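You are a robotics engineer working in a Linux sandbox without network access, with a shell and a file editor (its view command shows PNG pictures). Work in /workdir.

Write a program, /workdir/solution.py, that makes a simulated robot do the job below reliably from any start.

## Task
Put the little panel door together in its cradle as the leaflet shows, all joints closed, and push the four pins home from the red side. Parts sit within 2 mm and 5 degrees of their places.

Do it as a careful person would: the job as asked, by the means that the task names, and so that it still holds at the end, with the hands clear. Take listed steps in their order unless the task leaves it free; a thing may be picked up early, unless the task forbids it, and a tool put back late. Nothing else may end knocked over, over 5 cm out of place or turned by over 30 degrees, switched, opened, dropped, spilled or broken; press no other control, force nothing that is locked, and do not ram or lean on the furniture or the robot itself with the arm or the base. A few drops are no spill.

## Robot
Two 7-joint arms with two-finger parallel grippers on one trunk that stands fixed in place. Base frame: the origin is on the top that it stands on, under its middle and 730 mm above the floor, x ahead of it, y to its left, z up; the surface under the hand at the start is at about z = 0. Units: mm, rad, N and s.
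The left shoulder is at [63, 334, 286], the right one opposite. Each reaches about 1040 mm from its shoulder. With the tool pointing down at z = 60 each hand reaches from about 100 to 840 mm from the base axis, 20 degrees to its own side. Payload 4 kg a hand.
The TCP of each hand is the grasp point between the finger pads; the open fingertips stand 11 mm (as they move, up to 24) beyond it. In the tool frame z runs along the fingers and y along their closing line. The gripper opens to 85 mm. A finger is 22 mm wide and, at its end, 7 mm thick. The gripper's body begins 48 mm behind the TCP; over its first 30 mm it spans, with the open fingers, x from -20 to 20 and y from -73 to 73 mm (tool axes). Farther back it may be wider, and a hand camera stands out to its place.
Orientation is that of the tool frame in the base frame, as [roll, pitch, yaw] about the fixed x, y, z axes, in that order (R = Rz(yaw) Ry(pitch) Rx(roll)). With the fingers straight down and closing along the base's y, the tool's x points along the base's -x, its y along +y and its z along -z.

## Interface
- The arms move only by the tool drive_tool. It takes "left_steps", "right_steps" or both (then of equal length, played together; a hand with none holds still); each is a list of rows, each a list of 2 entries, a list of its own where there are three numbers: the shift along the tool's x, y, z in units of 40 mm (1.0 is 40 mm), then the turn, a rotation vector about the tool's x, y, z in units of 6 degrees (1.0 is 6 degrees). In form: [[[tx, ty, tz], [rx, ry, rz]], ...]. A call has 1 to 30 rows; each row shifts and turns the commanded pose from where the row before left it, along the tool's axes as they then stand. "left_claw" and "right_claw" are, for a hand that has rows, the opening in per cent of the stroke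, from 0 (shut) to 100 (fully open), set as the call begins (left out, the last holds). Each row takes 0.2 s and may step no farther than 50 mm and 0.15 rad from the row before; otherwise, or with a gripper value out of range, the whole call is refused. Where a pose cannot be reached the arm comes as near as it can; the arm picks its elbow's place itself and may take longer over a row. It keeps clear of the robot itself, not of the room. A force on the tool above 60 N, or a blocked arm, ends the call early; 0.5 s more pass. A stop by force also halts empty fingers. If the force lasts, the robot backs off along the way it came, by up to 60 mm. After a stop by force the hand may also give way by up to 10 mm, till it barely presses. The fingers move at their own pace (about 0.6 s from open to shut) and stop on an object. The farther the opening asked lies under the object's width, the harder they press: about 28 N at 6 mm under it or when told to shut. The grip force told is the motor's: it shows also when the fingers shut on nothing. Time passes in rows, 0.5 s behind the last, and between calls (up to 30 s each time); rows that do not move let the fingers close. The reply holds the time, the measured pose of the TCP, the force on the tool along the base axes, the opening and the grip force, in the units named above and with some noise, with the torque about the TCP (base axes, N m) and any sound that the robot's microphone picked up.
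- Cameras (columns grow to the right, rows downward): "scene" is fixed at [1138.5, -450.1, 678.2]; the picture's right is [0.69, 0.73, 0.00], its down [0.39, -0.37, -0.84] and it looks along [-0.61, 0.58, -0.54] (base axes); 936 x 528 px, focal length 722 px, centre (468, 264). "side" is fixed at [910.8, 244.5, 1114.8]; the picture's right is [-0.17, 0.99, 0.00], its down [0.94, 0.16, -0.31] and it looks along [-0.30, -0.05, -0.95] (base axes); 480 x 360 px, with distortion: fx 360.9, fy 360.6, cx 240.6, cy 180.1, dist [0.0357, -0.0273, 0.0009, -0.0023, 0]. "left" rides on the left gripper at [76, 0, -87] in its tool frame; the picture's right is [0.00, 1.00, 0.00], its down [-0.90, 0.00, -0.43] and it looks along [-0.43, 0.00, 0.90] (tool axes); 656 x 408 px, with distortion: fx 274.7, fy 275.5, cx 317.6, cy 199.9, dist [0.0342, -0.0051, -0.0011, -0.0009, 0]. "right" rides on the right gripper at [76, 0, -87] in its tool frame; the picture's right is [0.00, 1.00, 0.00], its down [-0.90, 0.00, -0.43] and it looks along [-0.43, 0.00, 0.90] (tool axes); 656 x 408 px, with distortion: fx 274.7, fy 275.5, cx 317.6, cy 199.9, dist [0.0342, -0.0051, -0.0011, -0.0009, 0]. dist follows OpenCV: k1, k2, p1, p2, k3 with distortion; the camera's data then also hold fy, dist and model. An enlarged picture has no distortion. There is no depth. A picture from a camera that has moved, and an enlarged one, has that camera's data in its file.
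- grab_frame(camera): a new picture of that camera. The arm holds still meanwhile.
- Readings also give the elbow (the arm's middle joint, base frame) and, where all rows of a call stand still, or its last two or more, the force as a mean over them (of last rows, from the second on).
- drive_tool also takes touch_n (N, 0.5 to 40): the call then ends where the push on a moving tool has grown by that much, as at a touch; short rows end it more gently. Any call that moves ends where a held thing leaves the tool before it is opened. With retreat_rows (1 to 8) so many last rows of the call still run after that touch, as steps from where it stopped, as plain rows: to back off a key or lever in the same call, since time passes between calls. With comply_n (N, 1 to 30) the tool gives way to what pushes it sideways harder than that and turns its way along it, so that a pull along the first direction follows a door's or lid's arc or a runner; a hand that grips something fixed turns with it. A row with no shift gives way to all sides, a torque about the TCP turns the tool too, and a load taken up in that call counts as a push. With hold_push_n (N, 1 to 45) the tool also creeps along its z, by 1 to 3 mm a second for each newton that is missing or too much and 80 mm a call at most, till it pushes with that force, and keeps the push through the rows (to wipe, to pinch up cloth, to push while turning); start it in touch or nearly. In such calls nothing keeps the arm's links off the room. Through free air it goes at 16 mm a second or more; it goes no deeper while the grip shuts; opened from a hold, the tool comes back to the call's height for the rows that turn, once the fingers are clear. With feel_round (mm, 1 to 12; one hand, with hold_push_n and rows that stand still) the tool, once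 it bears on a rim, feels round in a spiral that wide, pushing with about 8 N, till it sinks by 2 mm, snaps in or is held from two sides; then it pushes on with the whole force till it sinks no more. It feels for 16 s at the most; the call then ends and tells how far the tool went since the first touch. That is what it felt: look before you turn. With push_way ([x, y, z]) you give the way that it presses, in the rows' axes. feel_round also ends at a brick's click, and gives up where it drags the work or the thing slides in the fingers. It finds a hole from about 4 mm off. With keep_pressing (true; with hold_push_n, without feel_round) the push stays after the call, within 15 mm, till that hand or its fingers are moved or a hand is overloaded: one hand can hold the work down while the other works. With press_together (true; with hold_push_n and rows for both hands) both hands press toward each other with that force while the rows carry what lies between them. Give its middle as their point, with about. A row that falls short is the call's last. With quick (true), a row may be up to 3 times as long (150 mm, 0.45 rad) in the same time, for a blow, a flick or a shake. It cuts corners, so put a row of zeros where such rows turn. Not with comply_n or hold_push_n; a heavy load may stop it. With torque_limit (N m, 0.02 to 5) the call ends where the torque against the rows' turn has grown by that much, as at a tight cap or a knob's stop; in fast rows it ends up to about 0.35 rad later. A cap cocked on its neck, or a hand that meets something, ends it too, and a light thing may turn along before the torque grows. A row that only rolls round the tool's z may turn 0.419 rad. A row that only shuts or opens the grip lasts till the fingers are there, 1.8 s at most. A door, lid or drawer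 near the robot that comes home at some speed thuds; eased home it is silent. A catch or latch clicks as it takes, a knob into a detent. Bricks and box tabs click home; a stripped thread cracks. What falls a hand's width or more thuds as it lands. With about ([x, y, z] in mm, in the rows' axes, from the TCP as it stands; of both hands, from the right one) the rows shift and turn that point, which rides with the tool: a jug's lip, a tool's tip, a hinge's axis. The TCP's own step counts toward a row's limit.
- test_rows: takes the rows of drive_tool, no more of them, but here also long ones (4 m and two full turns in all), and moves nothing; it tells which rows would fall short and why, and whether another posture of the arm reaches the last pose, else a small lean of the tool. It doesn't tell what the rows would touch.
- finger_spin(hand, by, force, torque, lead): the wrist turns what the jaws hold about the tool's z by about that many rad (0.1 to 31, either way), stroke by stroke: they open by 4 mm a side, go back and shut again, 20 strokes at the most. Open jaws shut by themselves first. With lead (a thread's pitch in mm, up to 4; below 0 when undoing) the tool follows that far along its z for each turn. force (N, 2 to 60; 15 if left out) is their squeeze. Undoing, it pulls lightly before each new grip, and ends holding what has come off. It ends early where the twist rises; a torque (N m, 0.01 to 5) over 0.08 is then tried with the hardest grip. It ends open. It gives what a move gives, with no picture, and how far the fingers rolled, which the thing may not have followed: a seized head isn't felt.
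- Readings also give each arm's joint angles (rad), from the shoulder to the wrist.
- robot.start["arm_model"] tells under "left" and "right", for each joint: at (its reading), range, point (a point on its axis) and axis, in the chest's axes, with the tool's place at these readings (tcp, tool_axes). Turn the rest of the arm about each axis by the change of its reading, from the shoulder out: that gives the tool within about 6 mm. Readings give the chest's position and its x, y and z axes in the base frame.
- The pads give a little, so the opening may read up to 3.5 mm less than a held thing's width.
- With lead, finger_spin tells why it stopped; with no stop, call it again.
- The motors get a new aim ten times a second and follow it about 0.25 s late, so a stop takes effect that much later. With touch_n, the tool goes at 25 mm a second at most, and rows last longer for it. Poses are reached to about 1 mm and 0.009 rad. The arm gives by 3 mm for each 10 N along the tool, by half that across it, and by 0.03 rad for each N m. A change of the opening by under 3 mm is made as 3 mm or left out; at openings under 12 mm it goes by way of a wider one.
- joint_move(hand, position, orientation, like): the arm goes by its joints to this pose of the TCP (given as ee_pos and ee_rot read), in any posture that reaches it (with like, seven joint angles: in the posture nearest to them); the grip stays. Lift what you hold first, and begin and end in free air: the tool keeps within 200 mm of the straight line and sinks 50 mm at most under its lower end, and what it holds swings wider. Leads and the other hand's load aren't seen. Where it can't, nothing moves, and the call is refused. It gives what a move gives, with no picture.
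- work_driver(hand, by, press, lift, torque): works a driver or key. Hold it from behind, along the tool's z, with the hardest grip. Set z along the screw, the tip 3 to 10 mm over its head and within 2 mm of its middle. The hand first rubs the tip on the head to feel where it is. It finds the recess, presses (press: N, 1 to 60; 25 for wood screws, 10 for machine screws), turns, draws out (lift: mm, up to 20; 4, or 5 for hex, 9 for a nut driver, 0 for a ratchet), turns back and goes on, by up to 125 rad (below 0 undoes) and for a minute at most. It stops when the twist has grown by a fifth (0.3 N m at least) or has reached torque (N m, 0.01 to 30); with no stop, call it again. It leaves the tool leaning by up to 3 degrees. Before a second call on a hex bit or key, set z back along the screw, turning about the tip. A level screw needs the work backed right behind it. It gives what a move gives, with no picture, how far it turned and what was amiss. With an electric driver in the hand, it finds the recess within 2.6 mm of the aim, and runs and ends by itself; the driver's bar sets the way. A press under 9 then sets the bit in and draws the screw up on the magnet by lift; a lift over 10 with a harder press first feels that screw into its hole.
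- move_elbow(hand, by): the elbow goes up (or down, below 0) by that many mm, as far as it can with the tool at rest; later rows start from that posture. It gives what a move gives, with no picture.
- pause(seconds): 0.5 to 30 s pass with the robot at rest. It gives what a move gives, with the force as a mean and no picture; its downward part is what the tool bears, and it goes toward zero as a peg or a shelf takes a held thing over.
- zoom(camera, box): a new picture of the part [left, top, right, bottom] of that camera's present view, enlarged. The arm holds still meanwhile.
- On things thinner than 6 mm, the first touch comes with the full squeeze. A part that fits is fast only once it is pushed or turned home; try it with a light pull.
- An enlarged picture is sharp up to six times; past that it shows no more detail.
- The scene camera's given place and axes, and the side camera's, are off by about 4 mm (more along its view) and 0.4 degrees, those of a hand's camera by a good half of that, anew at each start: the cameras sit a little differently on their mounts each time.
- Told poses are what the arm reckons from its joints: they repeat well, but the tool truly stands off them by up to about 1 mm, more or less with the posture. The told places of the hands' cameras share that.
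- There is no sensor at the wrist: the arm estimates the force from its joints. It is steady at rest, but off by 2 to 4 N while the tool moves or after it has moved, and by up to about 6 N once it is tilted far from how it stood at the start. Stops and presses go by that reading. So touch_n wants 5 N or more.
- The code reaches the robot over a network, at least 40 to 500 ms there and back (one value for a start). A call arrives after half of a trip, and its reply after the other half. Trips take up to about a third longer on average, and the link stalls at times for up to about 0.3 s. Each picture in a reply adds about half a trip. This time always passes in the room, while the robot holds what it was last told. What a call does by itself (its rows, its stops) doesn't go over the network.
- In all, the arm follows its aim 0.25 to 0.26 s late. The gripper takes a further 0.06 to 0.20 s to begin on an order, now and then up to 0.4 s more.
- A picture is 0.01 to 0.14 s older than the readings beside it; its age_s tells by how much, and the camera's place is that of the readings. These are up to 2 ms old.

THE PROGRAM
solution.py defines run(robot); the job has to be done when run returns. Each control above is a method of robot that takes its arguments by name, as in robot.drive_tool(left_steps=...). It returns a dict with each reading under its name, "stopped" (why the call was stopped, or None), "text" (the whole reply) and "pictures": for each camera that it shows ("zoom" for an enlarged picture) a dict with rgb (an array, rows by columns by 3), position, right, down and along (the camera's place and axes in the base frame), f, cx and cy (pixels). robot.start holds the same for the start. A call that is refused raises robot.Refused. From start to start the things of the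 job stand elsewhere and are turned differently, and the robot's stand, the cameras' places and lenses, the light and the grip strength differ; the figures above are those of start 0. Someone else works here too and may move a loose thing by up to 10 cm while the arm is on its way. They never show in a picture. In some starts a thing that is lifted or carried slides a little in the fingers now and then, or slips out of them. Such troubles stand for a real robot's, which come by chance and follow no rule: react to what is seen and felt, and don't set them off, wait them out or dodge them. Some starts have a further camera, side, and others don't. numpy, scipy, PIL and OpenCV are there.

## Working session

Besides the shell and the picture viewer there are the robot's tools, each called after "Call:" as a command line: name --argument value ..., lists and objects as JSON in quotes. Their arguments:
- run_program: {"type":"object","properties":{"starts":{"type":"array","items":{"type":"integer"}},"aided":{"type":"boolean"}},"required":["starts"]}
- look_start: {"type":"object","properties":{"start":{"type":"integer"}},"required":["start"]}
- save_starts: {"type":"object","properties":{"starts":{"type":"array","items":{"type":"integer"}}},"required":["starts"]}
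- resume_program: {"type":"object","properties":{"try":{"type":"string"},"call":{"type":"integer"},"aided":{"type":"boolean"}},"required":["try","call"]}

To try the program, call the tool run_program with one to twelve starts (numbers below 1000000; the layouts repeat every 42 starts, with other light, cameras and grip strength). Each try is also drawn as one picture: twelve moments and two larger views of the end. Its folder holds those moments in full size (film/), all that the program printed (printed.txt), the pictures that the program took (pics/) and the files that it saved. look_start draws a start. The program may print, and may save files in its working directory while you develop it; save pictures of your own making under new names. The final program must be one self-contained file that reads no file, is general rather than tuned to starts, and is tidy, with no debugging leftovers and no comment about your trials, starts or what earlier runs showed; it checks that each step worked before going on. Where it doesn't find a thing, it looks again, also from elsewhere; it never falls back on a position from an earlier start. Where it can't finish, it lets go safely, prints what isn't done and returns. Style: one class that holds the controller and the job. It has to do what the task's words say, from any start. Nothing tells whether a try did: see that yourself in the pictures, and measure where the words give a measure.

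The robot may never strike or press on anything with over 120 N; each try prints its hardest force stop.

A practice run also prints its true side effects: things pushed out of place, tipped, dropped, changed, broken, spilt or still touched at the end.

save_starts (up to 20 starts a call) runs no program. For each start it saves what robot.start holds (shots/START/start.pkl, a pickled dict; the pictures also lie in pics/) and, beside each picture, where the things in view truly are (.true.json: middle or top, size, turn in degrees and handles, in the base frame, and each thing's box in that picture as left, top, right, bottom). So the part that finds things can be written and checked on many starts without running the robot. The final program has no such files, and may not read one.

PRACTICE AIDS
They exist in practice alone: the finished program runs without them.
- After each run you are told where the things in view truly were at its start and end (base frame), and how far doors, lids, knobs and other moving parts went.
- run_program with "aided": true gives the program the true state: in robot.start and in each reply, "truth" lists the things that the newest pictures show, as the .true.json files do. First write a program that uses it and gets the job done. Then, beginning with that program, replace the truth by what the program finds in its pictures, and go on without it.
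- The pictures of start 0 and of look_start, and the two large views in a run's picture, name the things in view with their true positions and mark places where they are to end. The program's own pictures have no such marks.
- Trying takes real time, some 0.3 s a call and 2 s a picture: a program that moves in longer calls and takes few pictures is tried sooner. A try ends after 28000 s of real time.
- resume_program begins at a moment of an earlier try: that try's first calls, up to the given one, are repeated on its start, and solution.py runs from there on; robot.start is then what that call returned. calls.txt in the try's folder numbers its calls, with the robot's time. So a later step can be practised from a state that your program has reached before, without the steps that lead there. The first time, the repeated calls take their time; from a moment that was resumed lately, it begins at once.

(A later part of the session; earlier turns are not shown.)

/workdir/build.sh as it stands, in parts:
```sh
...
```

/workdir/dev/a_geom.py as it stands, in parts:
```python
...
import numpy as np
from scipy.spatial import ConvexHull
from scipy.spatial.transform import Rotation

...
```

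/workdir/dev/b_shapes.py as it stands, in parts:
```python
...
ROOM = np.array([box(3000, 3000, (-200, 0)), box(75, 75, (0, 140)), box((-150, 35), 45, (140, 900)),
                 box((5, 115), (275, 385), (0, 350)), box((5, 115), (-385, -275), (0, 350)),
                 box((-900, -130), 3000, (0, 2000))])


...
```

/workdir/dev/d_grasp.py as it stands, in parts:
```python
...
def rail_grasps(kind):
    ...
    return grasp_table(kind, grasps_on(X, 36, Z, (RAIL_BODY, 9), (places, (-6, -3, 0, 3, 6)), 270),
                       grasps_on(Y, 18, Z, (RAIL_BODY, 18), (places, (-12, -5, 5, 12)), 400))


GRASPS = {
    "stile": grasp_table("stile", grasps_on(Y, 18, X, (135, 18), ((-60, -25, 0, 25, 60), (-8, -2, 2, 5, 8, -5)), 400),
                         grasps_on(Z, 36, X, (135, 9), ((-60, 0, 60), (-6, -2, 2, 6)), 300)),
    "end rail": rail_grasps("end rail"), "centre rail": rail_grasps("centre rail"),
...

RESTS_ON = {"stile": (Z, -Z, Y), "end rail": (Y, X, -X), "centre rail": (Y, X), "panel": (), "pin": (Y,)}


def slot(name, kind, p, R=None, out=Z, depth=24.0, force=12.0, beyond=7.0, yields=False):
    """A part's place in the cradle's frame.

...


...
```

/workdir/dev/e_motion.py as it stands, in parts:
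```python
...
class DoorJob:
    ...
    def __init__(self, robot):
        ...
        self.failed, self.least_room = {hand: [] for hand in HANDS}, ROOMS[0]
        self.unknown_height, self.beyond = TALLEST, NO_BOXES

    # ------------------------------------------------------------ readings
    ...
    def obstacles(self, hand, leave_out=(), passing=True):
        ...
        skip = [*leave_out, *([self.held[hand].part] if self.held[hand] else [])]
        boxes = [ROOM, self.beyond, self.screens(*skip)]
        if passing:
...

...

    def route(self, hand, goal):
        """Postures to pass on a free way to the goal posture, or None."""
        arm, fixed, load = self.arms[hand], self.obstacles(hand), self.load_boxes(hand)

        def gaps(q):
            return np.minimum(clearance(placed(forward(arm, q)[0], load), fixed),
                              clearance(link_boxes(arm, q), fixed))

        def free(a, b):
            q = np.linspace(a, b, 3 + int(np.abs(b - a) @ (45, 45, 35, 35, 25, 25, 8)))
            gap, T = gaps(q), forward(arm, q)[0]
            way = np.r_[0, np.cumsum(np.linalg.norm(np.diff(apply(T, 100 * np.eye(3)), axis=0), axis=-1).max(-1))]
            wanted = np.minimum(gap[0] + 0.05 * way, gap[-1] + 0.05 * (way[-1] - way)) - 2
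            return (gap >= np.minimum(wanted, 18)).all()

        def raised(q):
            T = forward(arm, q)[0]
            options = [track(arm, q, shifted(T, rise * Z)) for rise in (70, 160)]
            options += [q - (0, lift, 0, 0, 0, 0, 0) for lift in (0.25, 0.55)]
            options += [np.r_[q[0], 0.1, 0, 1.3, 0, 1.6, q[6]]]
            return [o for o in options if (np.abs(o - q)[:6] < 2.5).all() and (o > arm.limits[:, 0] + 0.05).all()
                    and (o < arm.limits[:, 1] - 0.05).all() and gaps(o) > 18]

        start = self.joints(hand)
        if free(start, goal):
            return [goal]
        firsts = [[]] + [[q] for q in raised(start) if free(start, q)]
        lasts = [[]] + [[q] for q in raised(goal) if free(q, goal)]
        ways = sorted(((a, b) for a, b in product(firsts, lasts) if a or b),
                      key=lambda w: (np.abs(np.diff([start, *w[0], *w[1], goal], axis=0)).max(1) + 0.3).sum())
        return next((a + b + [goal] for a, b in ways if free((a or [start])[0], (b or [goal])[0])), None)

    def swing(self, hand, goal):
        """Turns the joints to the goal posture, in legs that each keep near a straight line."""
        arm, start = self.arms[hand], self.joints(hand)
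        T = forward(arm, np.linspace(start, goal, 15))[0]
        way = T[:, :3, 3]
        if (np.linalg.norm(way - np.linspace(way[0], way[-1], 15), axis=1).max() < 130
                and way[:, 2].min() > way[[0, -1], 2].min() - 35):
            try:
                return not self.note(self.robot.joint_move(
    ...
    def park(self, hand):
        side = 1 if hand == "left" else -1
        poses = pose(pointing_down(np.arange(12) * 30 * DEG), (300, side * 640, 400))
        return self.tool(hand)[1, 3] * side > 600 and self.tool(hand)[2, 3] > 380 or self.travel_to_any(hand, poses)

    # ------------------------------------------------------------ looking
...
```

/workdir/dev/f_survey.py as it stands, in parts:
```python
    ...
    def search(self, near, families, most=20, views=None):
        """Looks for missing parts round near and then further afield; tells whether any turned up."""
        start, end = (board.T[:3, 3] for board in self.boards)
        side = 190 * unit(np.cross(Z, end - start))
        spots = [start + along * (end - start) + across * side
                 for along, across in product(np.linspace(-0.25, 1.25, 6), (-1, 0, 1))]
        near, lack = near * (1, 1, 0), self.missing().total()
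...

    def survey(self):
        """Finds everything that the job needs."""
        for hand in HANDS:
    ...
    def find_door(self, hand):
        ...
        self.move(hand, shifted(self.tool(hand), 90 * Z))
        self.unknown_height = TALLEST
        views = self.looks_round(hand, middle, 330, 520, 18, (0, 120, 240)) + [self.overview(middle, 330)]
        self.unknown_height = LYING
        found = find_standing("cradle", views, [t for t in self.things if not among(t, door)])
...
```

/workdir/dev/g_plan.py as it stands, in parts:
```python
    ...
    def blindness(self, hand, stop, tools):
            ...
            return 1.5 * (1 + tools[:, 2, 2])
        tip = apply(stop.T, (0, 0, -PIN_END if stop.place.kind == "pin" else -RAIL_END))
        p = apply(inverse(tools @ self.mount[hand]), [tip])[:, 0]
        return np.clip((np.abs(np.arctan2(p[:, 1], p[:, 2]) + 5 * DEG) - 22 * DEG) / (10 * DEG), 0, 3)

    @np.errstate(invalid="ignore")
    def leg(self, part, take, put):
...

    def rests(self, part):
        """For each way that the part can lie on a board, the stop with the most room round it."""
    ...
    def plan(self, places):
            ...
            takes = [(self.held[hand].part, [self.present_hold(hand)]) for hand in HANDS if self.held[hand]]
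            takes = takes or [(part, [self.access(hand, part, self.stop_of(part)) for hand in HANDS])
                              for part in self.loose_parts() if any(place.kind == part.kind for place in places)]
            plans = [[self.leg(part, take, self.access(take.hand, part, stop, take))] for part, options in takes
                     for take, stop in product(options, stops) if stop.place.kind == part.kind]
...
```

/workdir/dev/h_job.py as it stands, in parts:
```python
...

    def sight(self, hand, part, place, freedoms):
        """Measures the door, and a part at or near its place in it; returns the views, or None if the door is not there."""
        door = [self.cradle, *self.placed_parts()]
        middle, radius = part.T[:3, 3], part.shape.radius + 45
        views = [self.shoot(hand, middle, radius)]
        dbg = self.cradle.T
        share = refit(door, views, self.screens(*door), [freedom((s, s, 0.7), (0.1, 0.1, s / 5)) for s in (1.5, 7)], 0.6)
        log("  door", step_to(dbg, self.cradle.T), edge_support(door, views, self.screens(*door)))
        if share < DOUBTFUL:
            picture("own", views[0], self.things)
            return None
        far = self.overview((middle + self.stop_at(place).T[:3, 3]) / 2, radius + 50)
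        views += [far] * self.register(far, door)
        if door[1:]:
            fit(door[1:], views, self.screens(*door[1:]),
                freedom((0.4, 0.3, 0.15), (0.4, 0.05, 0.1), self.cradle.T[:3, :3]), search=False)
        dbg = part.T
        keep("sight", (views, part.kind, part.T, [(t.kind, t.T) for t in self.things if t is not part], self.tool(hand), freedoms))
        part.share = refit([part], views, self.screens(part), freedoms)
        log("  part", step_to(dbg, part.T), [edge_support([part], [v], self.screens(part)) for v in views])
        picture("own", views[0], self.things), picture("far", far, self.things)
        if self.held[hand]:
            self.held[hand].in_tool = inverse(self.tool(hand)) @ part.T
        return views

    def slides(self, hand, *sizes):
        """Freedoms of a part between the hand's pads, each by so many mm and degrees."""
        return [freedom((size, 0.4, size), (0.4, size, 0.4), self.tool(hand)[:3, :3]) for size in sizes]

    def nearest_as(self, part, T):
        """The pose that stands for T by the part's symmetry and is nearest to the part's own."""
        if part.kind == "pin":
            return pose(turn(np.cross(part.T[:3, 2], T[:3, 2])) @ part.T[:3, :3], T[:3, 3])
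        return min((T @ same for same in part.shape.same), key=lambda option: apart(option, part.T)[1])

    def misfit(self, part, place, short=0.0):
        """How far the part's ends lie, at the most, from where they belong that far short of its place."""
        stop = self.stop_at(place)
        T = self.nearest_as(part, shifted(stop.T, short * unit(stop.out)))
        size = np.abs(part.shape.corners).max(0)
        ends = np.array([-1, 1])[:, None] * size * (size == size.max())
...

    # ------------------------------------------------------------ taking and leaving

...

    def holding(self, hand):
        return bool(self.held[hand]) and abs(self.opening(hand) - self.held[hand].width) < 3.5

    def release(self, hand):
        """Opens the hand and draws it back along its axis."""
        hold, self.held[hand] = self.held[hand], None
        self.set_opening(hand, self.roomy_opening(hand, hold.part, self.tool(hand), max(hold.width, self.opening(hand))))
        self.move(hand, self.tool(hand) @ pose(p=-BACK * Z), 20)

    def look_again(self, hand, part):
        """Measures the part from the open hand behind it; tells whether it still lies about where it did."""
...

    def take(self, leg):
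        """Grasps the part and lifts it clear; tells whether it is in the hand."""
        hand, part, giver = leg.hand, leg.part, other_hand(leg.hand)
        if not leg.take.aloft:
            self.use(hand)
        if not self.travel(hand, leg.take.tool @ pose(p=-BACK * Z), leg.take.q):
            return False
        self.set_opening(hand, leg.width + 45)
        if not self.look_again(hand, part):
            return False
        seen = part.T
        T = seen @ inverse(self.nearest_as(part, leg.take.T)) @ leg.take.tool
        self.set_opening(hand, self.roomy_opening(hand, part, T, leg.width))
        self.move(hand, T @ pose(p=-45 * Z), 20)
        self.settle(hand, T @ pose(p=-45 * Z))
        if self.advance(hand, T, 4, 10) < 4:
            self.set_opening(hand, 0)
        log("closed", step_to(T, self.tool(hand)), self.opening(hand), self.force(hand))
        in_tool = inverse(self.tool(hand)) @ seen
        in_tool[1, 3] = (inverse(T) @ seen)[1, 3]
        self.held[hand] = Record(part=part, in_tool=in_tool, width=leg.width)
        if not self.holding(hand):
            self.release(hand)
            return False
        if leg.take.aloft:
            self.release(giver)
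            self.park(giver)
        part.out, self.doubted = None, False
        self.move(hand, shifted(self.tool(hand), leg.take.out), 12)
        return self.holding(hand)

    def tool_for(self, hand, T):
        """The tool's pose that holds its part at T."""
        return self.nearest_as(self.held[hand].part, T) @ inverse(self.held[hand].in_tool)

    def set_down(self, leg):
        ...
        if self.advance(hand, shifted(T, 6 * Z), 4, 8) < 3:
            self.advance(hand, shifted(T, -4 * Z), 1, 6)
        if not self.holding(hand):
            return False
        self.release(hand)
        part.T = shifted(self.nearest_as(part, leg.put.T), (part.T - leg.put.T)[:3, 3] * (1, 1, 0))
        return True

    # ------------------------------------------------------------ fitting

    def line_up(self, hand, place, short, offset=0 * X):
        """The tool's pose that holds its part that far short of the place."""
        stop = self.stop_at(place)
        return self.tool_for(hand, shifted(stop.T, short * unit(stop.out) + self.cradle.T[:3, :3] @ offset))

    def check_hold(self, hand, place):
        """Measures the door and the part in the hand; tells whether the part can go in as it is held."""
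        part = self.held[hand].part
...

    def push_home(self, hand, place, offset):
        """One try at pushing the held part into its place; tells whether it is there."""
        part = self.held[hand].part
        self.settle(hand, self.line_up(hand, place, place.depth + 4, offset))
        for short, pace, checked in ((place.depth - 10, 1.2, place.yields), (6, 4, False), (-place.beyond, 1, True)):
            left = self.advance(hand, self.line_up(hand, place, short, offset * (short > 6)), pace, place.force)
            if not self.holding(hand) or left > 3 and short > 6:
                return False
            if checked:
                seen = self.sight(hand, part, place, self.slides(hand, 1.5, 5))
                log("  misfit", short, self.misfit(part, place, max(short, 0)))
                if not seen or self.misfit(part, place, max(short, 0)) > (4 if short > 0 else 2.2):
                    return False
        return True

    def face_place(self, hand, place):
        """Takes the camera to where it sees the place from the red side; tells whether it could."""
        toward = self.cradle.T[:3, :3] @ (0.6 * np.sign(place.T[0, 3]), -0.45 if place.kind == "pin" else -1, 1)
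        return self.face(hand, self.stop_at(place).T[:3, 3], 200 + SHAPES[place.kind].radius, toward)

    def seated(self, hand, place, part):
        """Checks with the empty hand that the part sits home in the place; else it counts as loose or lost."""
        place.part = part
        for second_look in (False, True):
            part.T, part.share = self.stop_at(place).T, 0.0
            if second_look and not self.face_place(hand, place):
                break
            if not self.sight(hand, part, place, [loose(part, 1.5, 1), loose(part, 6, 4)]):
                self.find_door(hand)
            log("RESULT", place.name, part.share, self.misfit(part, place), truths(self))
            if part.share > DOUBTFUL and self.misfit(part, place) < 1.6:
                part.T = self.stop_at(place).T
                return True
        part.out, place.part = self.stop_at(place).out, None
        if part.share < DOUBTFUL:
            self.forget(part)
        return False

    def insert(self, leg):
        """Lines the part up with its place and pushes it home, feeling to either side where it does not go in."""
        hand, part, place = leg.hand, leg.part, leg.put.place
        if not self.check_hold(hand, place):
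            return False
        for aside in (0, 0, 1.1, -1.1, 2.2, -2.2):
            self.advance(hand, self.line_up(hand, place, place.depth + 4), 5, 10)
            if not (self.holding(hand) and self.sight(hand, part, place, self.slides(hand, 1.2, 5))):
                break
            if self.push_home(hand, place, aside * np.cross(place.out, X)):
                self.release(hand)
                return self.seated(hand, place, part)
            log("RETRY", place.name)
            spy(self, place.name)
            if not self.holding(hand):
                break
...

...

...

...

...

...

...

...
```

```bash
cd /workdir && mkdir -p bak && cp -r dev/[a-h]_*.py dev/y_debug.py bak/ && python3 - <<'EOF'
import re
def sub(path, old, new, count=1):
    s = open(path).read()
    assert old in s, (path, old)
    open(path, 'w').write(s.replace(old, new, count))

sub('dev/a_geom.py', "from scipy.spatial import ConvexHull\n", "from scipy.sparse.csgraph import dijkstra\nfrom scipy.spatial import ConvexHull\n")

sub('dev/b_shapes.py', """                 box((5, 115), (275, 385), (0, 350)), box((5, 115), (-385, -275), (0, 350)),
                 box((-900, -130), 3000, (0, 2000))])
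""", """                 box((5, 115), (275, 385), (0, 350)), box((5, 115), (-385, -275), (0, 350))])


def wall(start, way, distance, height=2000):
    \"\"\"A box over all that lies farther than distance from start, that way.\"\"\"
    return bar(start + distance * way, start + (distance + 500) * way, Z, 2000, height)
""")

sub('dev/e_motion.py', """        self.unknown_height, self.beyond = TALLEST, NO_BOXES
""", """        self.unknown_height = TALLEST
        self.walls = np.array([wall(0 * X, -X, 50)] + [wall(0 * X, unit((-1, s, 0)), 305) for s in (-1, 1)])
""")
sub('dev/e_motion.py', "[ROOM, self.beyond, self.screens(*skip)]", "[ROOM, self.walls, self.screens(*skip)]")
s = open('dev/e_motion.py').read()
a, b = s.index("    def route("), s.index("    def swing(")
s = s[:a] + '''    def route(self, hand, goal):
        """Postures to pass on a free way to the goal posture, or None."""
        arm, fixed, load = self.arms[hand], self.obstacles(hand), self.load_boxes(hand)
        start, rng = self.joints(hand), np.random.default_rng(0)

        def gaps(q):
            return np.minimum(clearance(placed(forward(arm, q)[0], load), fixed),
                              clearance(link_boxes(arm, q), fixed))

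        def free(a, b, margin):
            q = np.linspace(a, b, 3 + int(np.abs(b - a) @ (45, 45, 35, 35, 25, 25, 8)))
            gap, T = gaps(q), forward(arm, q)[0]
            way = np.r_[0, np.cumsum(np.linalg.norm(np.diff(apply(T, 100 * np.eye(3)), axis=0), axis=-1).max(-1))]
            wanted = np.minimum(gap[0] + margin / 360 * way, gap[-1] + margin / 360 * (way[-1] - way)) - 2
            return (gap >= np.minimum(wanted, margin)).all()

        def raised(q):
            T = forward(arm, q)[0]
            return ([track(arm, q, shifted(T, rise * Z)) for rise in (30, 70, 160)]
                    + [q - (0, lift, 0, 0, 0, 0, 0) for lift in (0.1, 0.25, 0.55)]
                    + [np.r_[q[0], 0.1, 0, 1.3, 0, 1.6, q[6]]])

        if free(start, goal, 18):
            return [goal]
        nodes = np.array(raised(start) + raised(goal))
        nodes = np.r_[nodes, rng.choice(nodes, 50) + rng.normal(size=(50, 7)) * rng.uniform(0.05, 0.4, (50, 1))]
        inside_limits = ((nodes > arm.limits[:, 0] + 0.05) & (nodes < arm.limits[:, 1] - 0.05)).all(1)
        nodes = np.r_[[start, goal], nodes[inside_limits & (gaps(nodes) > 18)][:36]]
        for margin in (18, 7):
            lengths, passed = np.abs(nodes[:, None] - nodes).max(-1) + 0.3, set()
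            while (toward := dijkstra(lengths, indices=1, return_predecessors=True)[1])[0] >= 0:
                path = [0]
                while path[-1] != 1:
                    path.append(toward[path[-1]])
                for i, j in set(zip(path, path[1:])) - passed:
                    lengths[i, j] = lengths[j, i] = lengths[i, j] * free(nodes[i], nodes[j], margin)
                    passed.add((i, j))
                if lengths[path[:-1], path[1:]].all():
                    return list(nodes[path[1:]])
        return None

''' + s[b:]
s = s.replace('''        poses = pose(pointing_down(np.arange(12) * 30 * DEG), (300, side * 640, 400))
        return self.tool(hand)[1, 3] * side > 600 and self.tool(hand)[2, 3] > 380 or self.travel_to_any(hand, poses)
''', '''        poses = pose(pointing_down(np.arange(12) * 30 * DEG), (400, side * 590, 420))
        return apart(self.tool(hand), poses[0])[0] < 30 or self.travel_to_any(hand, poses)
''')
open('dev/e_motion.py', 'w').write(s)

sub('dev/f_survey.py', """        start, end = (board.T[:3, 3] for board in self.boards)
        self.beyond = np.array([bar(at + 400 * way, at + 900 * way, Z, 900, TALLEST)
                                for at, way in ((start, unit(start - end)), (end, unit(end - start)))])
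""", """        self.fence_in(marks["leaflet"])
""")
sub('dev/f_survey.py', """    def survey(self):
""", """    def fence_in(self, leaflet):
        \"\"\"Keeps the arms off the wall behind the leaflet, and off whatever lies beyond the two boards.\"\"\"
        start, end = (board.T[:3, 3] for board in self.boards)
        along, back = unit(end - start), leaflet.T[:3, 1]
        axes = np.array([back, np.cross(Z, along), *(board.T[:3, k] for board in self.boards for k in (0, 1))])
        back = unit(np.round(0.7 * axes @ back) @ axes * (1, 1, 0))
        self.walls = np.array([wall(leaflet.T[:3, 3], back, 310), wall(start, -along, 400, TALLEST),
                               wall(end, along, 400, TALLEST)])

    def survey(self):
""")

sub('dev/d_grasp.py', """                       grasps_on(Y, 18, Z, (RAIL_BODY, 18), (places, (-12, -5, 5, 12)), 400))
""", """                       grasps_on(Y, 18, Z, (RAIL_BODY, 18), (places, (-12, -5, 5, 12)), 400),
                       *(grasps_on(X, 19.7, Z, ((s * 61, s * 80)[::s], 2.8), ((s * 64, s * 73), (-5, 0, 5)), 100, toll=7)
                         for s in (-1, 1)))
""")
sub('dev/d_grasp.py', """grasps_on(Y, 18, X, (135, 18), ((-60, -25, 0, 25, 60), (-8, -2, 2, 5, 8, -5)), 400),
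""", """grasps_on(Y, 18, X, (135, 18), ((-60, -25, 0, 25, 60), (-8, -5, -2, 2, 5, 8)), 400),
                         grasps_on(Y, 18, X, (135, 18), ((-115, -90, 90, 115), (-2, 2)), 400, toll=5),
                         grasps_on(Y, 18, X, (135, 18), ((-25, 0, 25), (-11, 11)), 250, toll=5),
""")
sub('dev/d_grasp.py', """

RESTS_ON =""", """

def presses():
    \"\"\"The tool's poses, in a pin's frame, that set the shut fingers' tip or its edge on the pin's head.\"\"\"
    G = []
    for angle, sign in product(np.array([0, 30, 45, 60, 75]) * DEG, (1, -1)):
        way = turn(angle * Y) @ -Z
        G.append(pose(frame(way, sign * Y), PIN_END * Z - 11 * (angle > 0) * np.cross(way, Y) - fingertip(0) * way))
    return Record(G=np.array(G), width=np.zeros(len(G)), cost=np.zeros(len(G)))


PRESSES = presses()
RESTS_ON =""")

sub('dev/g_plan.py', """        tip = apply(stop.T, (0, 0, -PIN_END if stop.place.kind == "pin" else -RAIL_END))
        p = apply(inverse(tools @ self.mount[hand]), [tip])[:, 0]
        return np.clip((np.abs(np.arctan2(p[:, 1], p[:, 2]) + 5 * DEG) - 22 * DEG) / (10 * DEG), 0, 3)
""", """        tip = apply(stop.T, (0, 0, -PIN_END if stop.place.kind == "pin" else -RAIL_END))
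        p = apply(inverse(tools @ self.mount[hand]), [tip, tip - 30 * unit(stop.out)])
        off = np.abs(np.arctan2(p[..., 1], p[..., 2]) + 5 * DEG) / DEG
        return np.clip((off[:, 0] - 22) / 10, 0, 3) + np.clip((off[:, 1] - 32) / 4, 0, 6)
""")
EOF
python3 - <<'EOF'
import numpy as np
from scipy.spatial.transform import Rotation as R
way=R.from_rotvec([0,np.radians(45),0]).apply([0,0,-1]); print(way, np.cross(way,[0,1,0]))
EOF
```

```text
[-0.70710678  0.         -0.70710678] [ 0.70710678  0.         -0.70710678]
```

```bash
cd /workdir && python3 - <<'EOF'
s = open('dev/h_job.py').read()
def sub(old, new):
    global s
    assert old in s, old
    s = s.replace(old, new, 1)
def method(name, nxt, new):
    global s
    a, b = s.index("    def %s(" % name), s.index(nxt if nxt.startswith(" ") else "    def %s(" % nxt)
    s = s[:a] + new + "\n" + s[b:]

method("sight", "slides", '''    def sight(self, hand, part, place, freedoms):
        """Measures the door, and a part at or near its place in it; returns the views, or None if the door is not there."""
        door = [self.cradle, *self.placed_parts()]
        middle, radius, screens = part.T[:3, 3], part.shape.radius + 45, self.screens(*door)
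        own = self.shoot(hand, middle, radius)
        far = self.overview((middle + self.stop_at(place).T[:3, 3]) / 2, radius + 50)
        blind = self.registered and edge_support(door, [own], screens)[1] < 40
        views = [own, far] if blind else [own]
        dbg = self.cradle.T
        share = refit(door, views, screens, [freedom((s, s, 0.7), (0.1, 0.1, s / 5)) for s in (1.5, 7)], 0.6)
        log("  door", step_to(dbg, self.cradle.T), edge_support(door, views, screens), blind)
        if share < DOUBTFUL:
            picture("own", own, self.things)
            return None
        if not blind and self.register(far, door):
            views.append(far)
        if door[1:]:
            fit(door[1:], views, self.screens(*door[1:]),
                freedom((0.4, 0.3, 0.15), (0.4, 0.05, 0.1), self.cradle.T[:3, :3]), search=False)
        dbg = part.T
        keep("sight", (views, part.kind, part.T, [(t.kind, t.T) for t in self.things if t is not part], self.tool(hand), freedoms))
        part.share = refit([part], views, self.screens(part), freedoms, 0.8)
        log("  part", step_to(dbg, part.T), [edge_support([part], [v], self.screens(part)) for v in views])
        picture("own", own, self.things), picture("far", far, self.things)
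        if self.held[hand]:
            self.held[hand].in_tool = inverse(self.tool(hand)) @ part.T
        return views

    def depth_in(self, hand, place):
        """How deep the held pin is in its hole, allowing for how far the door has leant or slid away before it."""
        stop, door = self.stop_at(place), self.placed_parts()
        seen, at = [thing(part.kind, part.T) for part in door], stop.T[:3, 3]
        views = [self.shoot(hand, at, 75)] + [self.overview(at, 120)] * self.registered
        keep("depth", (views, [(t.kind, t.T) for t in door], self.screens(*door), at, self.cradle.T))
        share = refit(seen, views, self.screens(*door), [freedom((0.4, slide, 0.5), (lean, 0.05, lean / 4), self.cradle.T[:3, :3])
                                                         for slide, lean in ((0.5, 0.3), (1.5, 2.2), (5, 2.2))], 1)
        off = self.held[hand].part.T[:3, 3] - apply(seen[0].T @ inverse(door[0].T), at)
        log("  depth", place.depth - off @ unit(stop.out), "nominal", place.depth - (self.held[hand].part.T[:3, 3] - at) @ unit(stop.out), share, truths(self)[:80])
        return place.depth - off @ unit(stop.out) if share > DOUBTFUL else 0.0
''')

method("misfit", "    # ------------------------------------------------------------ taking", '''    def offsets(self, part, place):
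        """How far the part's ends stand proud of their places, and how far they lie aside of its way in."""
        stop = self.stop_at(place)
        size = np.abs(part.shape.corners).max(0)
        ends = np.array([-1, 1])[:, None] * size * (size == size.max())
        off = apply(part.T, ends) - apply(self.nearest_as(part, stop.T), ends)
        proud = off @ unit(stop.out)
        return proud, np.linalg.norm(off - proud[:, None] * unit(stop.out), axis=1)

    def misfit(self, part, place, short=0.0):
        """How far the part's ends lie, at the most, from where they belong that far short of its place."""
        proud, aside = self.offsets(part, place)
        return max(np.abs(proud - short).max(), 0.4 * aside.max())
''')

method("holding", "release", '''    def holding(self, hand):
        """Whether the part is still between the fingers."""
        return bool(self.held[hand]) and self.opening(hand) > 0.4 * self.held[hand].width

    def gripping(self, hand):
        """Whether the part is held by the faces that were meant."""
        return bool(self.held[hand]) and abs(self.opening(hand) - self.held[hand].width) < 3.5
''')

method("look_again", "take", '''    def look_again(self, hand, part, enough):
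        """Measures the part from the open hand behind it; tells whether it still lies about where it did."""
        views, screens = [self.shoot(hand, part.T[:3, 3], part.shape.radius + 25)], self.screens(part)
        dbg = part.T
        keep("hover", (views, part.kind, part.T, screens))
        angle = min(1 / DEG / part.shape.radius, 3)
        share = refit([part], views, screens, [freedom((s, s, 0.7), (angle, angle, s * angle)) for s in (2, 5)], 0.65)
        log("hover", part.kind, step_to(dbg, part.T), share, edge_support([part], views, screens)[1], colour_support(part, views, screens))
        picture("hover", views[0], self.things)
        if share > (0.35 if self.doubted else enough):
            return True
        self.doubted = True
        self.forget(part)
        return False
''')

method("take", "tool_for", '''    def take(self, leg):
        """Grasps the part and lifts it clear; tells whether it is in the hand."""
        hand, part, giver = leg.hand, leg.part, other_hand(leg.hand)
        if not leg.take.aloft:
            self.use(hand)
        if not self.travel(hand, leg.take.tool @ pose(p=-BACK * Z), leg.take.q):
            return False
        self.set_opening(hand, leg.width + 45)
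        if not self.look_again(hand, part, 0.58):
            return False
        seen = part.T
        T = seen @ inverse(self.nearest_as(part, leg.take.T)) @ leg.take.tool
        self.set_opening(hand, self.roomy_opening(hand, part, T, leg.width))
        self.advance(hand, T @ pose(p=-45 * Z), 5, 12)
        if not self.look_again(hand, part, 0.42) or apart(part.T, seen)[0] > 3:
            self.move(hand, T @ pose(p=-BACK * Z), 20)
            return False
        self.settle(hand, T @ pose(p=-45 * Z))
        if self.advance(hand, T, 4, 10) < 4:
            self.set_opening(hand, 0)
        log("closed", step_to(T, self.tool(hand)), self.opening(hand), self.force(hand))
        in_tool = inverse(self.tool(hand)) @ seen
        in_tool[1, 3] = (inverse(T) @ seen)[1, 3]
        self.held[hand] = Record(part=part, in_tool=in_tool, width=leg.width)
        if not self.gripping(hand):
            self.release(hand)
            return False
        if leg.take.aloft:
            self.release(giver)
            self.park(giver)
        part.out, self.doubted = None, False
        self.move(hand, shifted(self.tool(hand), leg.take.out), 12)
        return self.gripping(hand)
''')
sub('''            self.advance(hand, shifted(T, -4 * Z), 1, 6)
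        if not self.holding(hand):
            return False
        self.release(hand)
        part.T = shifted(self.nearest_as(part, leg.put.T), (part.T - leg.put.T)[:3, 3] * (1, 1, 0))
        return True
''', '''            self.advance(hand, shifted(T, -4 * Z), 1, 6)
        if not self.holding(hand):
            return False
        self.release(hand)
        part.T = shifted(self.nearest_as(part, leg.put.T), (part.T - leg.put.T)[:3, 3] * (1, 1, 0))
        return True

    def put_down(self, hand):
        """Frees the hand: lays its part on a board, or failing that lowers it onto what is under it."""
        for leg in self.plan_aside(self.held[hand].part, [self.present_hold(hand)]) if self.holding(hand) else ():
            if self.travel(hand, shifted(leg.put.tool, leg.put.out), leg.put.q) and self.set_down(leg):
                return
        if self.holding(hand):
            self.advance(hand, shifted(self.tool(hand), -self.tool(hand)[2, 3] * Z), 5, 6)
        self.release(hand)
''')

method("push_home", "face_place", '''    def push_home(self, hand, place, offset):
        """One try at lowering the held part into its place; tells whether it is in."""
        part = self.held[hand].part
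        for short, pace, checked in ((place.depth - 10, 1.2, place.yields), (6, 4, False), (-7, 1, True)):
            left = self.advance(hand, self.line_up(hand, place, short, offset * (short > 6)), pace, 12)
            if not self.gripping(hand) or left > 3 and short > 6:
                return False
            if checked:
                seen = self.sight(hand, part, place, self.slides(hand, 1.5, 5))
                log("  misfit", short, self.misfit(part, place, max(short, 0)))
                if not seen or self.misfit(part, place, max(short, 0)) > 5.5:
                    return False
        return True

    def push_pin(self, hand, place, offset):
        """One try at pushing the held pin in, by strokes that the door can follow if it binds; tells whether it is in."""
        deep, gained = 0.0, STROKE
        while gained > 3 and deep < place.depth - 2 and self.gripping(hand):
            self.advance(hand, self.line_up(hand, place, max(place.depth - deep - STROKE, -2.5), offset), 1.2, 7)
            gained = self.depth_in(hand, place) - deep
            deep += max(gained, 0)
        return deep > 7
''')

method("seated", "insert", '''    def seated(self, hand, place, part):
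        """Checks with the empty hand that the part sits home in the place."""
        place.part, axes = part, self.stop_at(place).T[:3, :3]
        freedoms = [freedom(1.5, 1 / DEG / part.shape.radius), freedom((0.8, 0.8, 8), 1.5 / DEG / part.shape.radius, axes),
                    freedom(6, 4 / DEG / part.shape.radius)]
        for second_look, limit in enumerate((1.1, 1.3) if part.kind == "pin" else (1.3, 2.0)):
            if second_look and not self.face_place(hand, place):
                break
            part.T, part.share = self.stop_at(place).T, 0.0
            if not self.sight(hand, part, place, freedoms):
                self.find_door(hand)
            log("RESULT", place.name, part.share, self.misfit(part, place), self.offsets(part, place), truths(self))
            if part.share > DOUBTFUL and self.misfit(part, place) < limit:
                part.T = self.stop_at(place).T
                return True
        return False

    def press(self, place):
        """Gives a pin that stands proud one stroke with the tips of the shut fingers; returns the hand that did."""
        stop, proud = self.stop_at(place), self.offsets(place.part, place)[0].mean()
        self.least_room = ROOMS[0]
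        best = min((self.access(hand, place.part, stop, Record(table=PRESSES, total=PRESSES.cost)) for hand in HANDS),
                   key=lambda access: access.total.min())
        hand, tool, out = best.hand, best.tool[best.total.argmin()], unit(stop.out)
        log("PRESS", place.name, hand, proud, best.total, tool[:3, 2])
        if not np.isfinite(best.total.min()):
            raise Stuck("there is no way to press the " + place.name + " home")
        self.use(hand)
        self.set_opening(hand, 0)
        if self.travel(hand, shifted(tool, stop.out), best.q[best.total.argmin()]):
            self.move(hand, shifted(tool, (proud + 4) * out), 15)
            self.settle(hand, shifted(tool, (proud + 4) * out))
            self.advance(hand, shifted(tool, (max(proud, 3) - STROKE) * out), 1, 9)
            spy(self, "press")
            self.move(hand, shifted(tool, stop.out), 10)
        else:
            self.failed[hand].append(tool)
        self.set_opening(hand, 60)
        return hand

    def secure(self, hand, place, part):
        """Tells whether the part is home, after pressing it if it is a pin; else it counts as loose or lost."""
        for _ in range(6):
            if self.seated(hand, place, part):
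                return True
            if part.kind != "pin" or part.share < DOUBTFUL or self.offsets(part, place)[1].max() > 6:
                break
            hand = self.press(place)
        else:
            place.part = None
            raise Stuck("the " + place.name + " does not go home")
        part.out, place.part = self.stop_at(place).out, None
        if part.share < DOUBTFUL:
            self.forget(part)
        return False
''')

sub('''            if not (self.holding(hand) and self.sight(hand, part, place, self.slides(hand, 1.2, 5))):
                break
            if self.push_home(hand, place, aside * np.cross(place.out, X)):
                self.release(hand)
                return self.seated(hand, place, part)
            log("RETRY", place.name)
            spy(self, place.name)
            if not self.holding(hand):
                break
''', '''            if not (self.gripping(hand) and self.sight(hand, part, place, self.slides(hand, 1.2, 5))):
                break
            offset = aside * np.cross(place.out, X)
            self.settle(hand, self.line_up(hand, place, place.depth + 4, offset))
            if (self.push_pin if part.kind == "pin" else self.push_home)(hand, place, offset):
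                self.release(hand)
                return self.secure(hand, place, part)
            log("RETRY", place.name)
            spy(self, place.name)
            if not self.gripping(hand):
                break
''')
sub("put.q) and self.holding(hand)):", "put.q) and self.gripping(hand)):")
method("recover", "fill", '''    def recover(self, leg):
        """After a leg that went wrong: finds the part again if it has moved or slipped in the hand."""
        part, place = leg.part, leg.put.place
        for hand in HANDS:
            if self.held[hand] and not self.gripping(hand):
                log("SLIPPED", part.kind, part.T[:3, 3], self.opening(hand))
                self.put_down(hand)
                if place and self.misfit(part, place) < place.depth + HOVER + 10:
                    self.secure(hand, place, part)
                else:
                    self.forget(part)
        if among(part, self.things):
            self.failed[leg.hand] += [leg.put.tool if self.held[leg.hand] else leg.take.tool]
        else:
            self.search(part.T[:3, 3], [family(part.kind)])
''')
method("make_room", "check_pins", '''    def make_room(self, places):
        """Where no plan is open: puts down what is held, moves a part that is in the way, or looks at the parts anew."""
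        for hand in HANDS:
            if self.held[hand]:
                self.put_down(hand)
                return []
        name = family(places[0].kind)
        wanted = [part for part in self.loose_parts() if any(place.kind == part.kind for place in places)]
        for part, other in product(wanted, self.loose_parts()):
            if other is not part and other.kind != "panel" and apart(part.T, other.T)[0] < 250:
                self.forget(other)
                freed = any(np.isfinite(take.cost).any() for take in self.takes(part))
                self.things.append(other)
                if freed and (legs := self.plan_aside(other, self.takes(other))):
                    return legs
        near = (wanted or [self.boards[name in ("rail", "panel")]])[0].T[:3, 3]
        self.things = [t for t in self.things if family(t.kind) != name or not among(t, self.loose_parts())]
        if not self.search(near, [name]):
            raise Stuck("cannot find the " + places[0].name)
        return []
''')
sub("all([self.seated(hand, place, place.part) for place in places if self.face_place(hand, place)])",
    "all([self.secure(hand, place, place.part) for place in places if self.use(hand) and self.face_place(hand, place)])")
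sub('''self.steps[-2] + self.steps[-1]
        self.use(hand)
''', '''self.steps[-2] + self.steps[-1]
''')
method("finish", "run", '''    def finish(self):
        """Puts down what the hands still hold and takes them clear."""
        for hand in HANDS:
            if self.held[hand]:
                self.put_down(hand)
        for hand in HANDS:
            self.park(hand)
''')
s = s.replace("if self.use(hand) and self.face_place(hand, place)])", "if self.face_place(hand, place)])")
sub('''        toward = self.cradle.T[:3, :3] @ (0.6''', '''        self.use(hand)
        toward = self.cradle.T[:3, :3] @ (0.6''')
open('dev/h_job.py', 'w').write(s)

s = open('dev/g_plan.py').read()
sub('''            takes = takes or [(part, [self.access(hand, part, self.stop_of(part)) for hand in HANDS])
                              for part in self.loose_parts() if any(place.kind == part.kind for place in places)]
''', '''            takes = takes or [(part, self.takes(part)) for part in self.loose_parts()
                              if any(place.kind == part.kind for place in places)]
''')
sub('''    def rests(self, part):''', '''    def takes(self, part):
        """Each hand's access to the part where it lies."""
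        stop = self.stop_of(part)
        return [self.access(hand, part, stop) for hand in HANDS]

    def rests(self, part):''')
open('dev/g_plan.py', 'w').write(s)

s = open('dev/d_grasp.py').read()
a = s.index("def slot(")
s = s[:a] + '''def slot(name, kind, p, R=None, out=Z, depth=24.0, yields=False):
    """A part's place in the cradle's frame, entered from depth mm away toward out.

    Where something yields to a miss, the force does not tell of one.
    """
    return Record(name=name, kind=kind, T=pose(R, p), out=out, depth=depth, yields=yields, part=None)


def job_steps():
    """The leaflet's steps, each with the places that it fills."""
    sides = ((-1, "first"), (1, "second"))
    return [[slot("bottom stile", "stile", (0, 0, 58))],
            [slot("centre rail", "centre rail", (0, 0, 135))]
            + [slot(f"{name} end rail", "end rail", (s * MORTISE_PITCH, 0, 135), turn(np.pi * (s > 0) * Z))
               for s, name in sides],
            [slot(f"{name} panel", "panel", (s * MORTISE_PITCH / 2, 0, 134.8), depth=126) for s, name in sides],
            [slot("top stile", "stile", (0, 0, 212), turn(np.pi * X), yields=True)],
            *([slot(f"{name} {level} pin", "pin", (s * MORTISE_PITCH, -9 + PIN_NECK, z), frame(-Y, Z), -Y)
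               for s, name in sides] for level, z in (("lower", 64), ("upper", 206)))]
'''
open('dev/d_grasp.py', 'w').write(s)

s = open('dev/e_motion.py').read()
sub("ROOMS = ", "STROKE = 10.0    # how far the door's top may be made to lean\nROOMS = ")
open('dev/e_motion.py', 'w').write(s)

s = open('dev/y_debug.py').read()
sub('''if k not in ("robot", "reading")}, open(''', '''if k != "robot"} | {"reading": {k: v for k, v in job.reading.items() if k != "pictures"}}, open(''')
sub('''            if d > 7 and (fam, *c) not in _TOLD:''', '''            if d > 7 and (fam, *c) not in _TOLD and not any(h and family(h.part.kind) == fam for h in job.held.values()):''')
sub('''            _CALLS[0] += 1
''', '''            _CALLS[0] += 1
            if _CALLS[0] > 1100: raise SystemExit("too many calls")
''')
sub('''        for t in job.things: t.shape = SHAPES[t.kind]
''', '''        for t in job.things: t.shape = SHAPES[t.kind]
        job.fence_in(next(t for t in job.things if t.kind == "leaflet"))
''')
open('dev/y_debug.py', 'w').write(s)
EOF
./build.sh
```

```text
import 1.6s {'stile': 756, 'end rail': 1168, 'centre rail': 584, 'panel': 104, 'pin': 712}
```

```bash
cd /workdir && python3 - <<'EOF'
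s = open('dev/h_job.py').read()
def sub(old, new):
    global s
    assert old in s, old
    s = s.replace(old, new, 1)
sub('''        self.set_opening(hand, leg.width + 45)
        if not self.look_again(hand, part, 0.58):
            return False
        seen = part.T
        T = seen @ inverse(self.nearest_as(part, leg.take.T)) @ leg.take.tool
        self.set_opening(hand, self.roomy_opening(hand, part, T, leg.width))
        self.advance(hand, T @ pose(p=-45 * Z), 5, 12)
        if not self.look_again(hand, part, 0.42) or apart(part.T, seen)[0] > 3:
            self.move(hand, T @ pose(p=-BACK * Z), 20)
            return False
        self.settle(hand, T @ pose(p=-45 * Z))
''', '''        self.set_opening(hand, leg.width + 45)
        grasp = inverse(self.nearest_as(part, leg.take.T)) @ leg.take.tool
        if not self.look_again(hand, part, 0.58):
            return False
        self.set_opening(hand, self.roomy_opening(hand, part, part.T @ grasp, leg.width))
        self.advance(hand, part.T @ grasp @ pose(p=-45 * Z), 5, 12)
        if not self.look_again(hand, part, 0.42):
            self.move(hand, part.T @ grasp @ pose(p=-BACK * Z), 20)
            return False
        seen, T = part.T, part.T @ grasp
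        self.settle(hand, T @ pose(p=-45 * Z))
''')
sub('''        self.set_opening(hand, 60)
''', '')
sub('''        for _ in range(6):
            if self.seated(hand, place, part):
                return True
            if part.kind != "pin" or part.share < DOUBTFUL or self.offsets(part, place)[1].max() > 6:
                break
            hand = self.press(place)
        else:
            place.part = None
            raise Stuck("the " + place.name + " does not go home")
        part.out, place.part = self.stop_at(place).out, None
        if part.share < DOUBTFUL:
            self.forget(part)
        return False
''', '''        strokes = 5
        while not self.seated(hand, place, part):
            place.part = None
            if part.share < DOUBTFUL:
                self.forget(part)
                return False
            if part.kind != "pin" or self.offsets(part, place)[1].max() > 6:
                part.out = self.stop_at(place).out
                return False
            if (strokes := strokes - 1) < 0:
                raise Stuck("the " + place.name + " does not go home")
            hand = self.press(part, place)
        return True
''')
sub("def press(self, place):", "def press(self, part, place):")
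sub("self.offsets(place.part, place)[0].mean()", "self.offsets(part, place)[0].mean()")
sub("self.access(hand, place.part, stop, Record", "self.access(hand, part, stop, Record")
open('dev/h_job.py', 'w').write(s)
EOF
./build.sh && cat > dev/w1.py <<'EOF'
from ld import *
import glob,time
for d in sorted(glob.glob('/workdir/runs/014_start*')):
    ck=sorted(glob.glob(d+'/ck_*.pkl'),key=lambda p:int(p.split('_')[-1][:-4]))[0]
    j=job_at(ck); j.fence_in(next(t for t in j.things if t.kind=='leaflet'))
    W=j.walls[0]; n=W[:3,2]; off=(W[:3,3]@n)-W[3,2]
    print(d[-8:], n, 'plane',round(off), 'shoulders',[round(off-j.arms[h].shoulder@n) for h in HANDS], 'park', [round(off-np.array((400,s*590,0))@n) for s in (1,-1)])
j=job_at('/workdir/runs/014_start22/ck_280.pkl'); j.fence_in(next(t for t in j.things if t.kind=='leaflet'))
for st in j.steps:
    pl=[p for p in st if not p.part]
    if pl: t=time.time(); print(pl[0].name, j.held, show(j.plan(pl)), time.time()-t); break
for ck in ('014_start22/ck_104','014_start7/ck_66'):
  j=job_at('/workdir/runs/%s.pkl'%ck); j.fence_in(next(t for t in j.things if t.kind=='leaflet'))
  for st in j.steps:
    pl=[p for p in st if not p.part]
    if pl: t=time.time(); print(pl[0].name, show(j.plan(pl)), time.time()-t); break
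EOF
cd dev && python3 w1.py 2>&1 | cut -c1-600
```

```text
import 1.6s {'stile': 756, 'end rail': 1168, 'centre rail': 584, 'panel': 104, 'pin': 712}
4_start0 [-1.   -0.05  0.  ] plane 46 shoulders [123, 89] park [476, 414]
4_start1 [-1.    0.06  0.  ] plane 63 shoulders [102, 143] park [426, 498]
_start14 [-1.   -0.04  0.  ] plane 43 shoulders [116, 91] park [465, 421]
4_start2 [-0.71  0.71  0.  ] plane 305 shoulders [113, 581] park [168, 1005]
_start22 [-0.7   0.72  0.  ] plane 307 shoulders [112, 585] park [164, 1008]
4_start6 [-1.   -0.02  0.  ] plane 51 shoulders [119, 103] park [465, 437]
4_start7 [-1. -0.  0.] plane 59 shoulders [119, 119] park [459, 459]
4_start9 [-1.   -0.02  0.  ] plane 36 shoulders [103, 90] park [448, 425]
centre rail {'left': None, 'right': None} [] 0.15149545669555664
centre rail [('left', 'end rail', 'first end rail', array([2.05, 5.12, 0.96]), 36.0, array([ 0.05, -0.25, -0.97]), array([-0.61, -0.75, -0.26]))] 4.031231880187988
bottom stile [('right', 'stile', 'bottom stile', array([7.88, 0.  , 0.25]), 18, array([ 0., -0., -1.]), array([-0.,  0., -1.]))] 0.124359130859375
```

```bash
cd /workdir && grep -E "found|identify|PLAN|FAILED|TRUTH|SLIP" runs/014_start22/log.txt | cut -c1-200 | head -40; ls runs/014_start22/*.jpg | head -3; ls shots/22/pics; cat > dev/w2.py <<'EOF'
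from ld import *
j=job_at('/workdir/runs/014_start22/ck_280.pkl'); j.fence_in(next(t for t in j.things if t.kind=='leaflet'))
B=inverse(j.boards[1].T)
for t in j.loose_parts():
    if t.kind!='pin': T=B@t.T; print(t.kind, T[:3,3], 'z',T[:3,2],'x',T[:3,0])
EOF
cd dev; python3 w2.py
```

```text
32 found stile [285.6 -129.6 28.1] 0.77 1073.18 0.42
32 identify stile [285.6 -129.6 28.1] [-0.0 0.0 1.0] 1.85 6
32 found stile [236.4 -179.5 28.4] 0.81 576.95 0.46
32 identify stile [236.4 -179.5 28.4] [-0.0 -0.0 -1.0] 1.84 6
32 found pin [155.6 -280.4 16.1] 0.75 108.20 0.67
32 found pin [270.7 -277.6 16.4] 0.72 101.77 0.71
32 found pin [40.6 -232.4 6.3] 0.72 67.53 0.67
32 found pin [322.8 -31.6 6.8] 0.77 66.74 0.62
52 found panel [676.5 242.3 80.5] 0.68 552.97 0.65
52 found panel [677.8 117.7 80.9] 0.64 579.28 0.92
52 found end rail [764.1 170.4 20.3] 0.74 423.18 0.84
52 identify centre rail [764.1 170.4 20.3] [0.1 -1.0 0.0] 0.00 0
54 identify end rail [765.2 171.4 19.4] [0.1 -1.0 0.0] 0.41 1
54 identify end rail [765.2 171.4 19.4] [0.1 -1.0 0.0] 0.41 1
57 identify end rail [764.5 170.6 20.1] [0.2 -1.0 -0.0] 0.49 2
57 identify end rail [764.5 170.6 20.1] [0.2 -1.0 -0.0] 0.49 2
60 identify end rail [764.4 170.6 20.2] [0.2 -1.0 -0.0] 0.25 3
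63 identify end rail [764.1 170.5 20.4] [0.2 -1.0 -0.0] 0.20 4
63 found centre rail [708.1 217.2 43.9] 0.64 435.64 0.88
63 identify centre rail [708.1 217.2 43.9] [-0.6 -0.7 0.2] 0.00 0
66 identify centre rail [707.2 217.8 44.7] [-0.6 -0.7 0.2] 0.49 1
69 identify centre rail [707.7 217.5 44.0] [-0.6 -0.7 0.2] 1.27 2
69 found end rail [643.9 169.6 28.6] 0.73 312.93 0.60
69 identify centre rail [643.9 169.6 28.6] [-1.0 0.0 -0.0] 0.00 0
72 identify end rail [643.7 170.0 28.8] [-1.0 0.0 -0.0] 0.64 1
75 identify end rail [643.5 169.8 28.5] [-1.0 0.0 -0.0] 1.46 2
75 PLAN bottom stile ((left bottom stile [1.8 0.0 2.8] 18 [0.0 -0.0 -1.0] [0.0 -0.0 -1.0])) 0.80 193.10
86 TRUTH-OFF oak stile [286.0 -129.0 79.0] 135.00 0 50.01
87 TRUTH-OFF oak stile [495.0 9.0 111.0] 141.00 0 252.36
90 TRUTH-OFF oak stile [495.0 8.0 82.0] 141.00 0 33.70
96 TRUTH-OFF oak stile [494.0 9.0 68.0] 141.00 0 19.30
97 TRUTH-OFF oak stile [495.0 9.0 61.0] 141.00 0 11.70
98 TRUTH-OFF oak stile [495.0 8.0 57.0] 141.00 0 8.70
104 PLAN centre rail ((left first end rail [2.0 5.1 0.7] 36 [0.0 -0.3 -1.0] [-0.6 -0.8 -0.3])) 0.80 234.60
116 TRUTH-OFF oak end rail [786.0 148.0 57.0] -172.00 90 48.61
116 TRUTH-OFF oak centre rail [713.0 225.0 36.0] -49.00 76 12.17
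117 TRUTH-OFF oak end rail [760.0 158.0 204.0] -171.00 89 146.79
118 REFUSED joint_move it found no way there; nothing moved
119 REFUSED joint_move it found no way there; nothing moved
120 TRUTH-OFF oak end rail [693.0 150.0 189.0] -137.00 89 69.89
runs/014_start22/o_078_hover.jpg
runs/014_start22/o_089_far.jpg
runs/014_start22/o_089_own.jpg
000_left.json
000_left.png
000_left.true.json
000_right.json
000_right.png
000_right.true.json
000_scene.json
000_scene.png
000_scene.true.json
000_side.json
000_side.png
000_side.true.json
stile [-568.8   -35.27   26.38] z [-0.01 -0.   -1.  ] x [ 0.08 -1.    0.  ]
panel [40.05 -4.9  78.6 ] z [-0.    0.01  1.  ] x [1. 0. 0.]
panel [-40.61 -99.95  78.95] z [-0. -0.  1.] x [ 1. -0.  0.]
centre rail [ 47.37 -44.15  42.08] z [-0.96 -0.12  0.24] x [ 0.17 -0.96  0.21]
```

Call:
look_start --start 22

```text
time: 0.0
left_ee_pos: [448.5, 601.3, 276.4]
left_ee_rot: [3.14, 0.002, 3.142]
left_ft_force: [0.0, 0.0, 0.0]
left_ft_torque: [0.0, 0.0, 0.0]
left_opening: 85.2
left_finger_force: 0.1
left_joint angles: [-0.375, 0.424, 0.361, 1.436, -0.152, 1.306, -2.396]
left_elbow: [221.0, 400.1, 668.0]
right_ee_pos: [530.5, -354.5, 257.7]
right_ee_rot: [-3.142, -0.002, -3.14]
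right_ft_force: [0.0, 0.0, 0.0]
right_ft_torque: [0.0, 0.0, 0.0]
right_opening: 85.2
right_finger_force: 0.0
right_joint angles: [0.621, 0.616, 1.159, 1.501, -0.567, 1.396, -2.571]
right_elbow: [267.0, -193.0, 625.9]
chest position: [0.1, 0.0, 285.8]
chest axes: [[1.0, 0.0002, 0.0], [-0.0002, 1.0, 0.0], [0.0, 0.0, 1.0]]
pictures: runs/015_start22/pics/000_scene.png, runs/015_start22/pics/000_right.png, runs/015_start22/pics/000_left.png, runs/015_start22/pics/000_side.png
```

```bash
cd /workdir && python3 - <<'EOF'
import pickle,cv2,numpy as np,sys,glob
sys.path.insert(0,'/workdir'); import solution
f=sorted(glob.glob('runs/014_start22/board_*.pkl'))[-1]
v,_=pickle.load(open(f,'rb'))
ims=[x.rgb[...,::-1] for x in v[:4]]
cv2.imwrite('/tmp/b.jpg',np.vstack([np.hstack(ims[:2]),np.hstack(ims[2:4])]))
EOF
python3 -c "
import json
for t in json.load(open('/workdir/shots/22/pics/000_scene.true.json')):
    if 'rail' in t['name']: print(t)
"
```

```text
Traceback (most recent call last):
  File "<string>", line 4, in <module>
    if 'rail' in t['name']: print(t)
                 ~^^^^^^^^
TypeError: string indices must be integers, not 'str'
```

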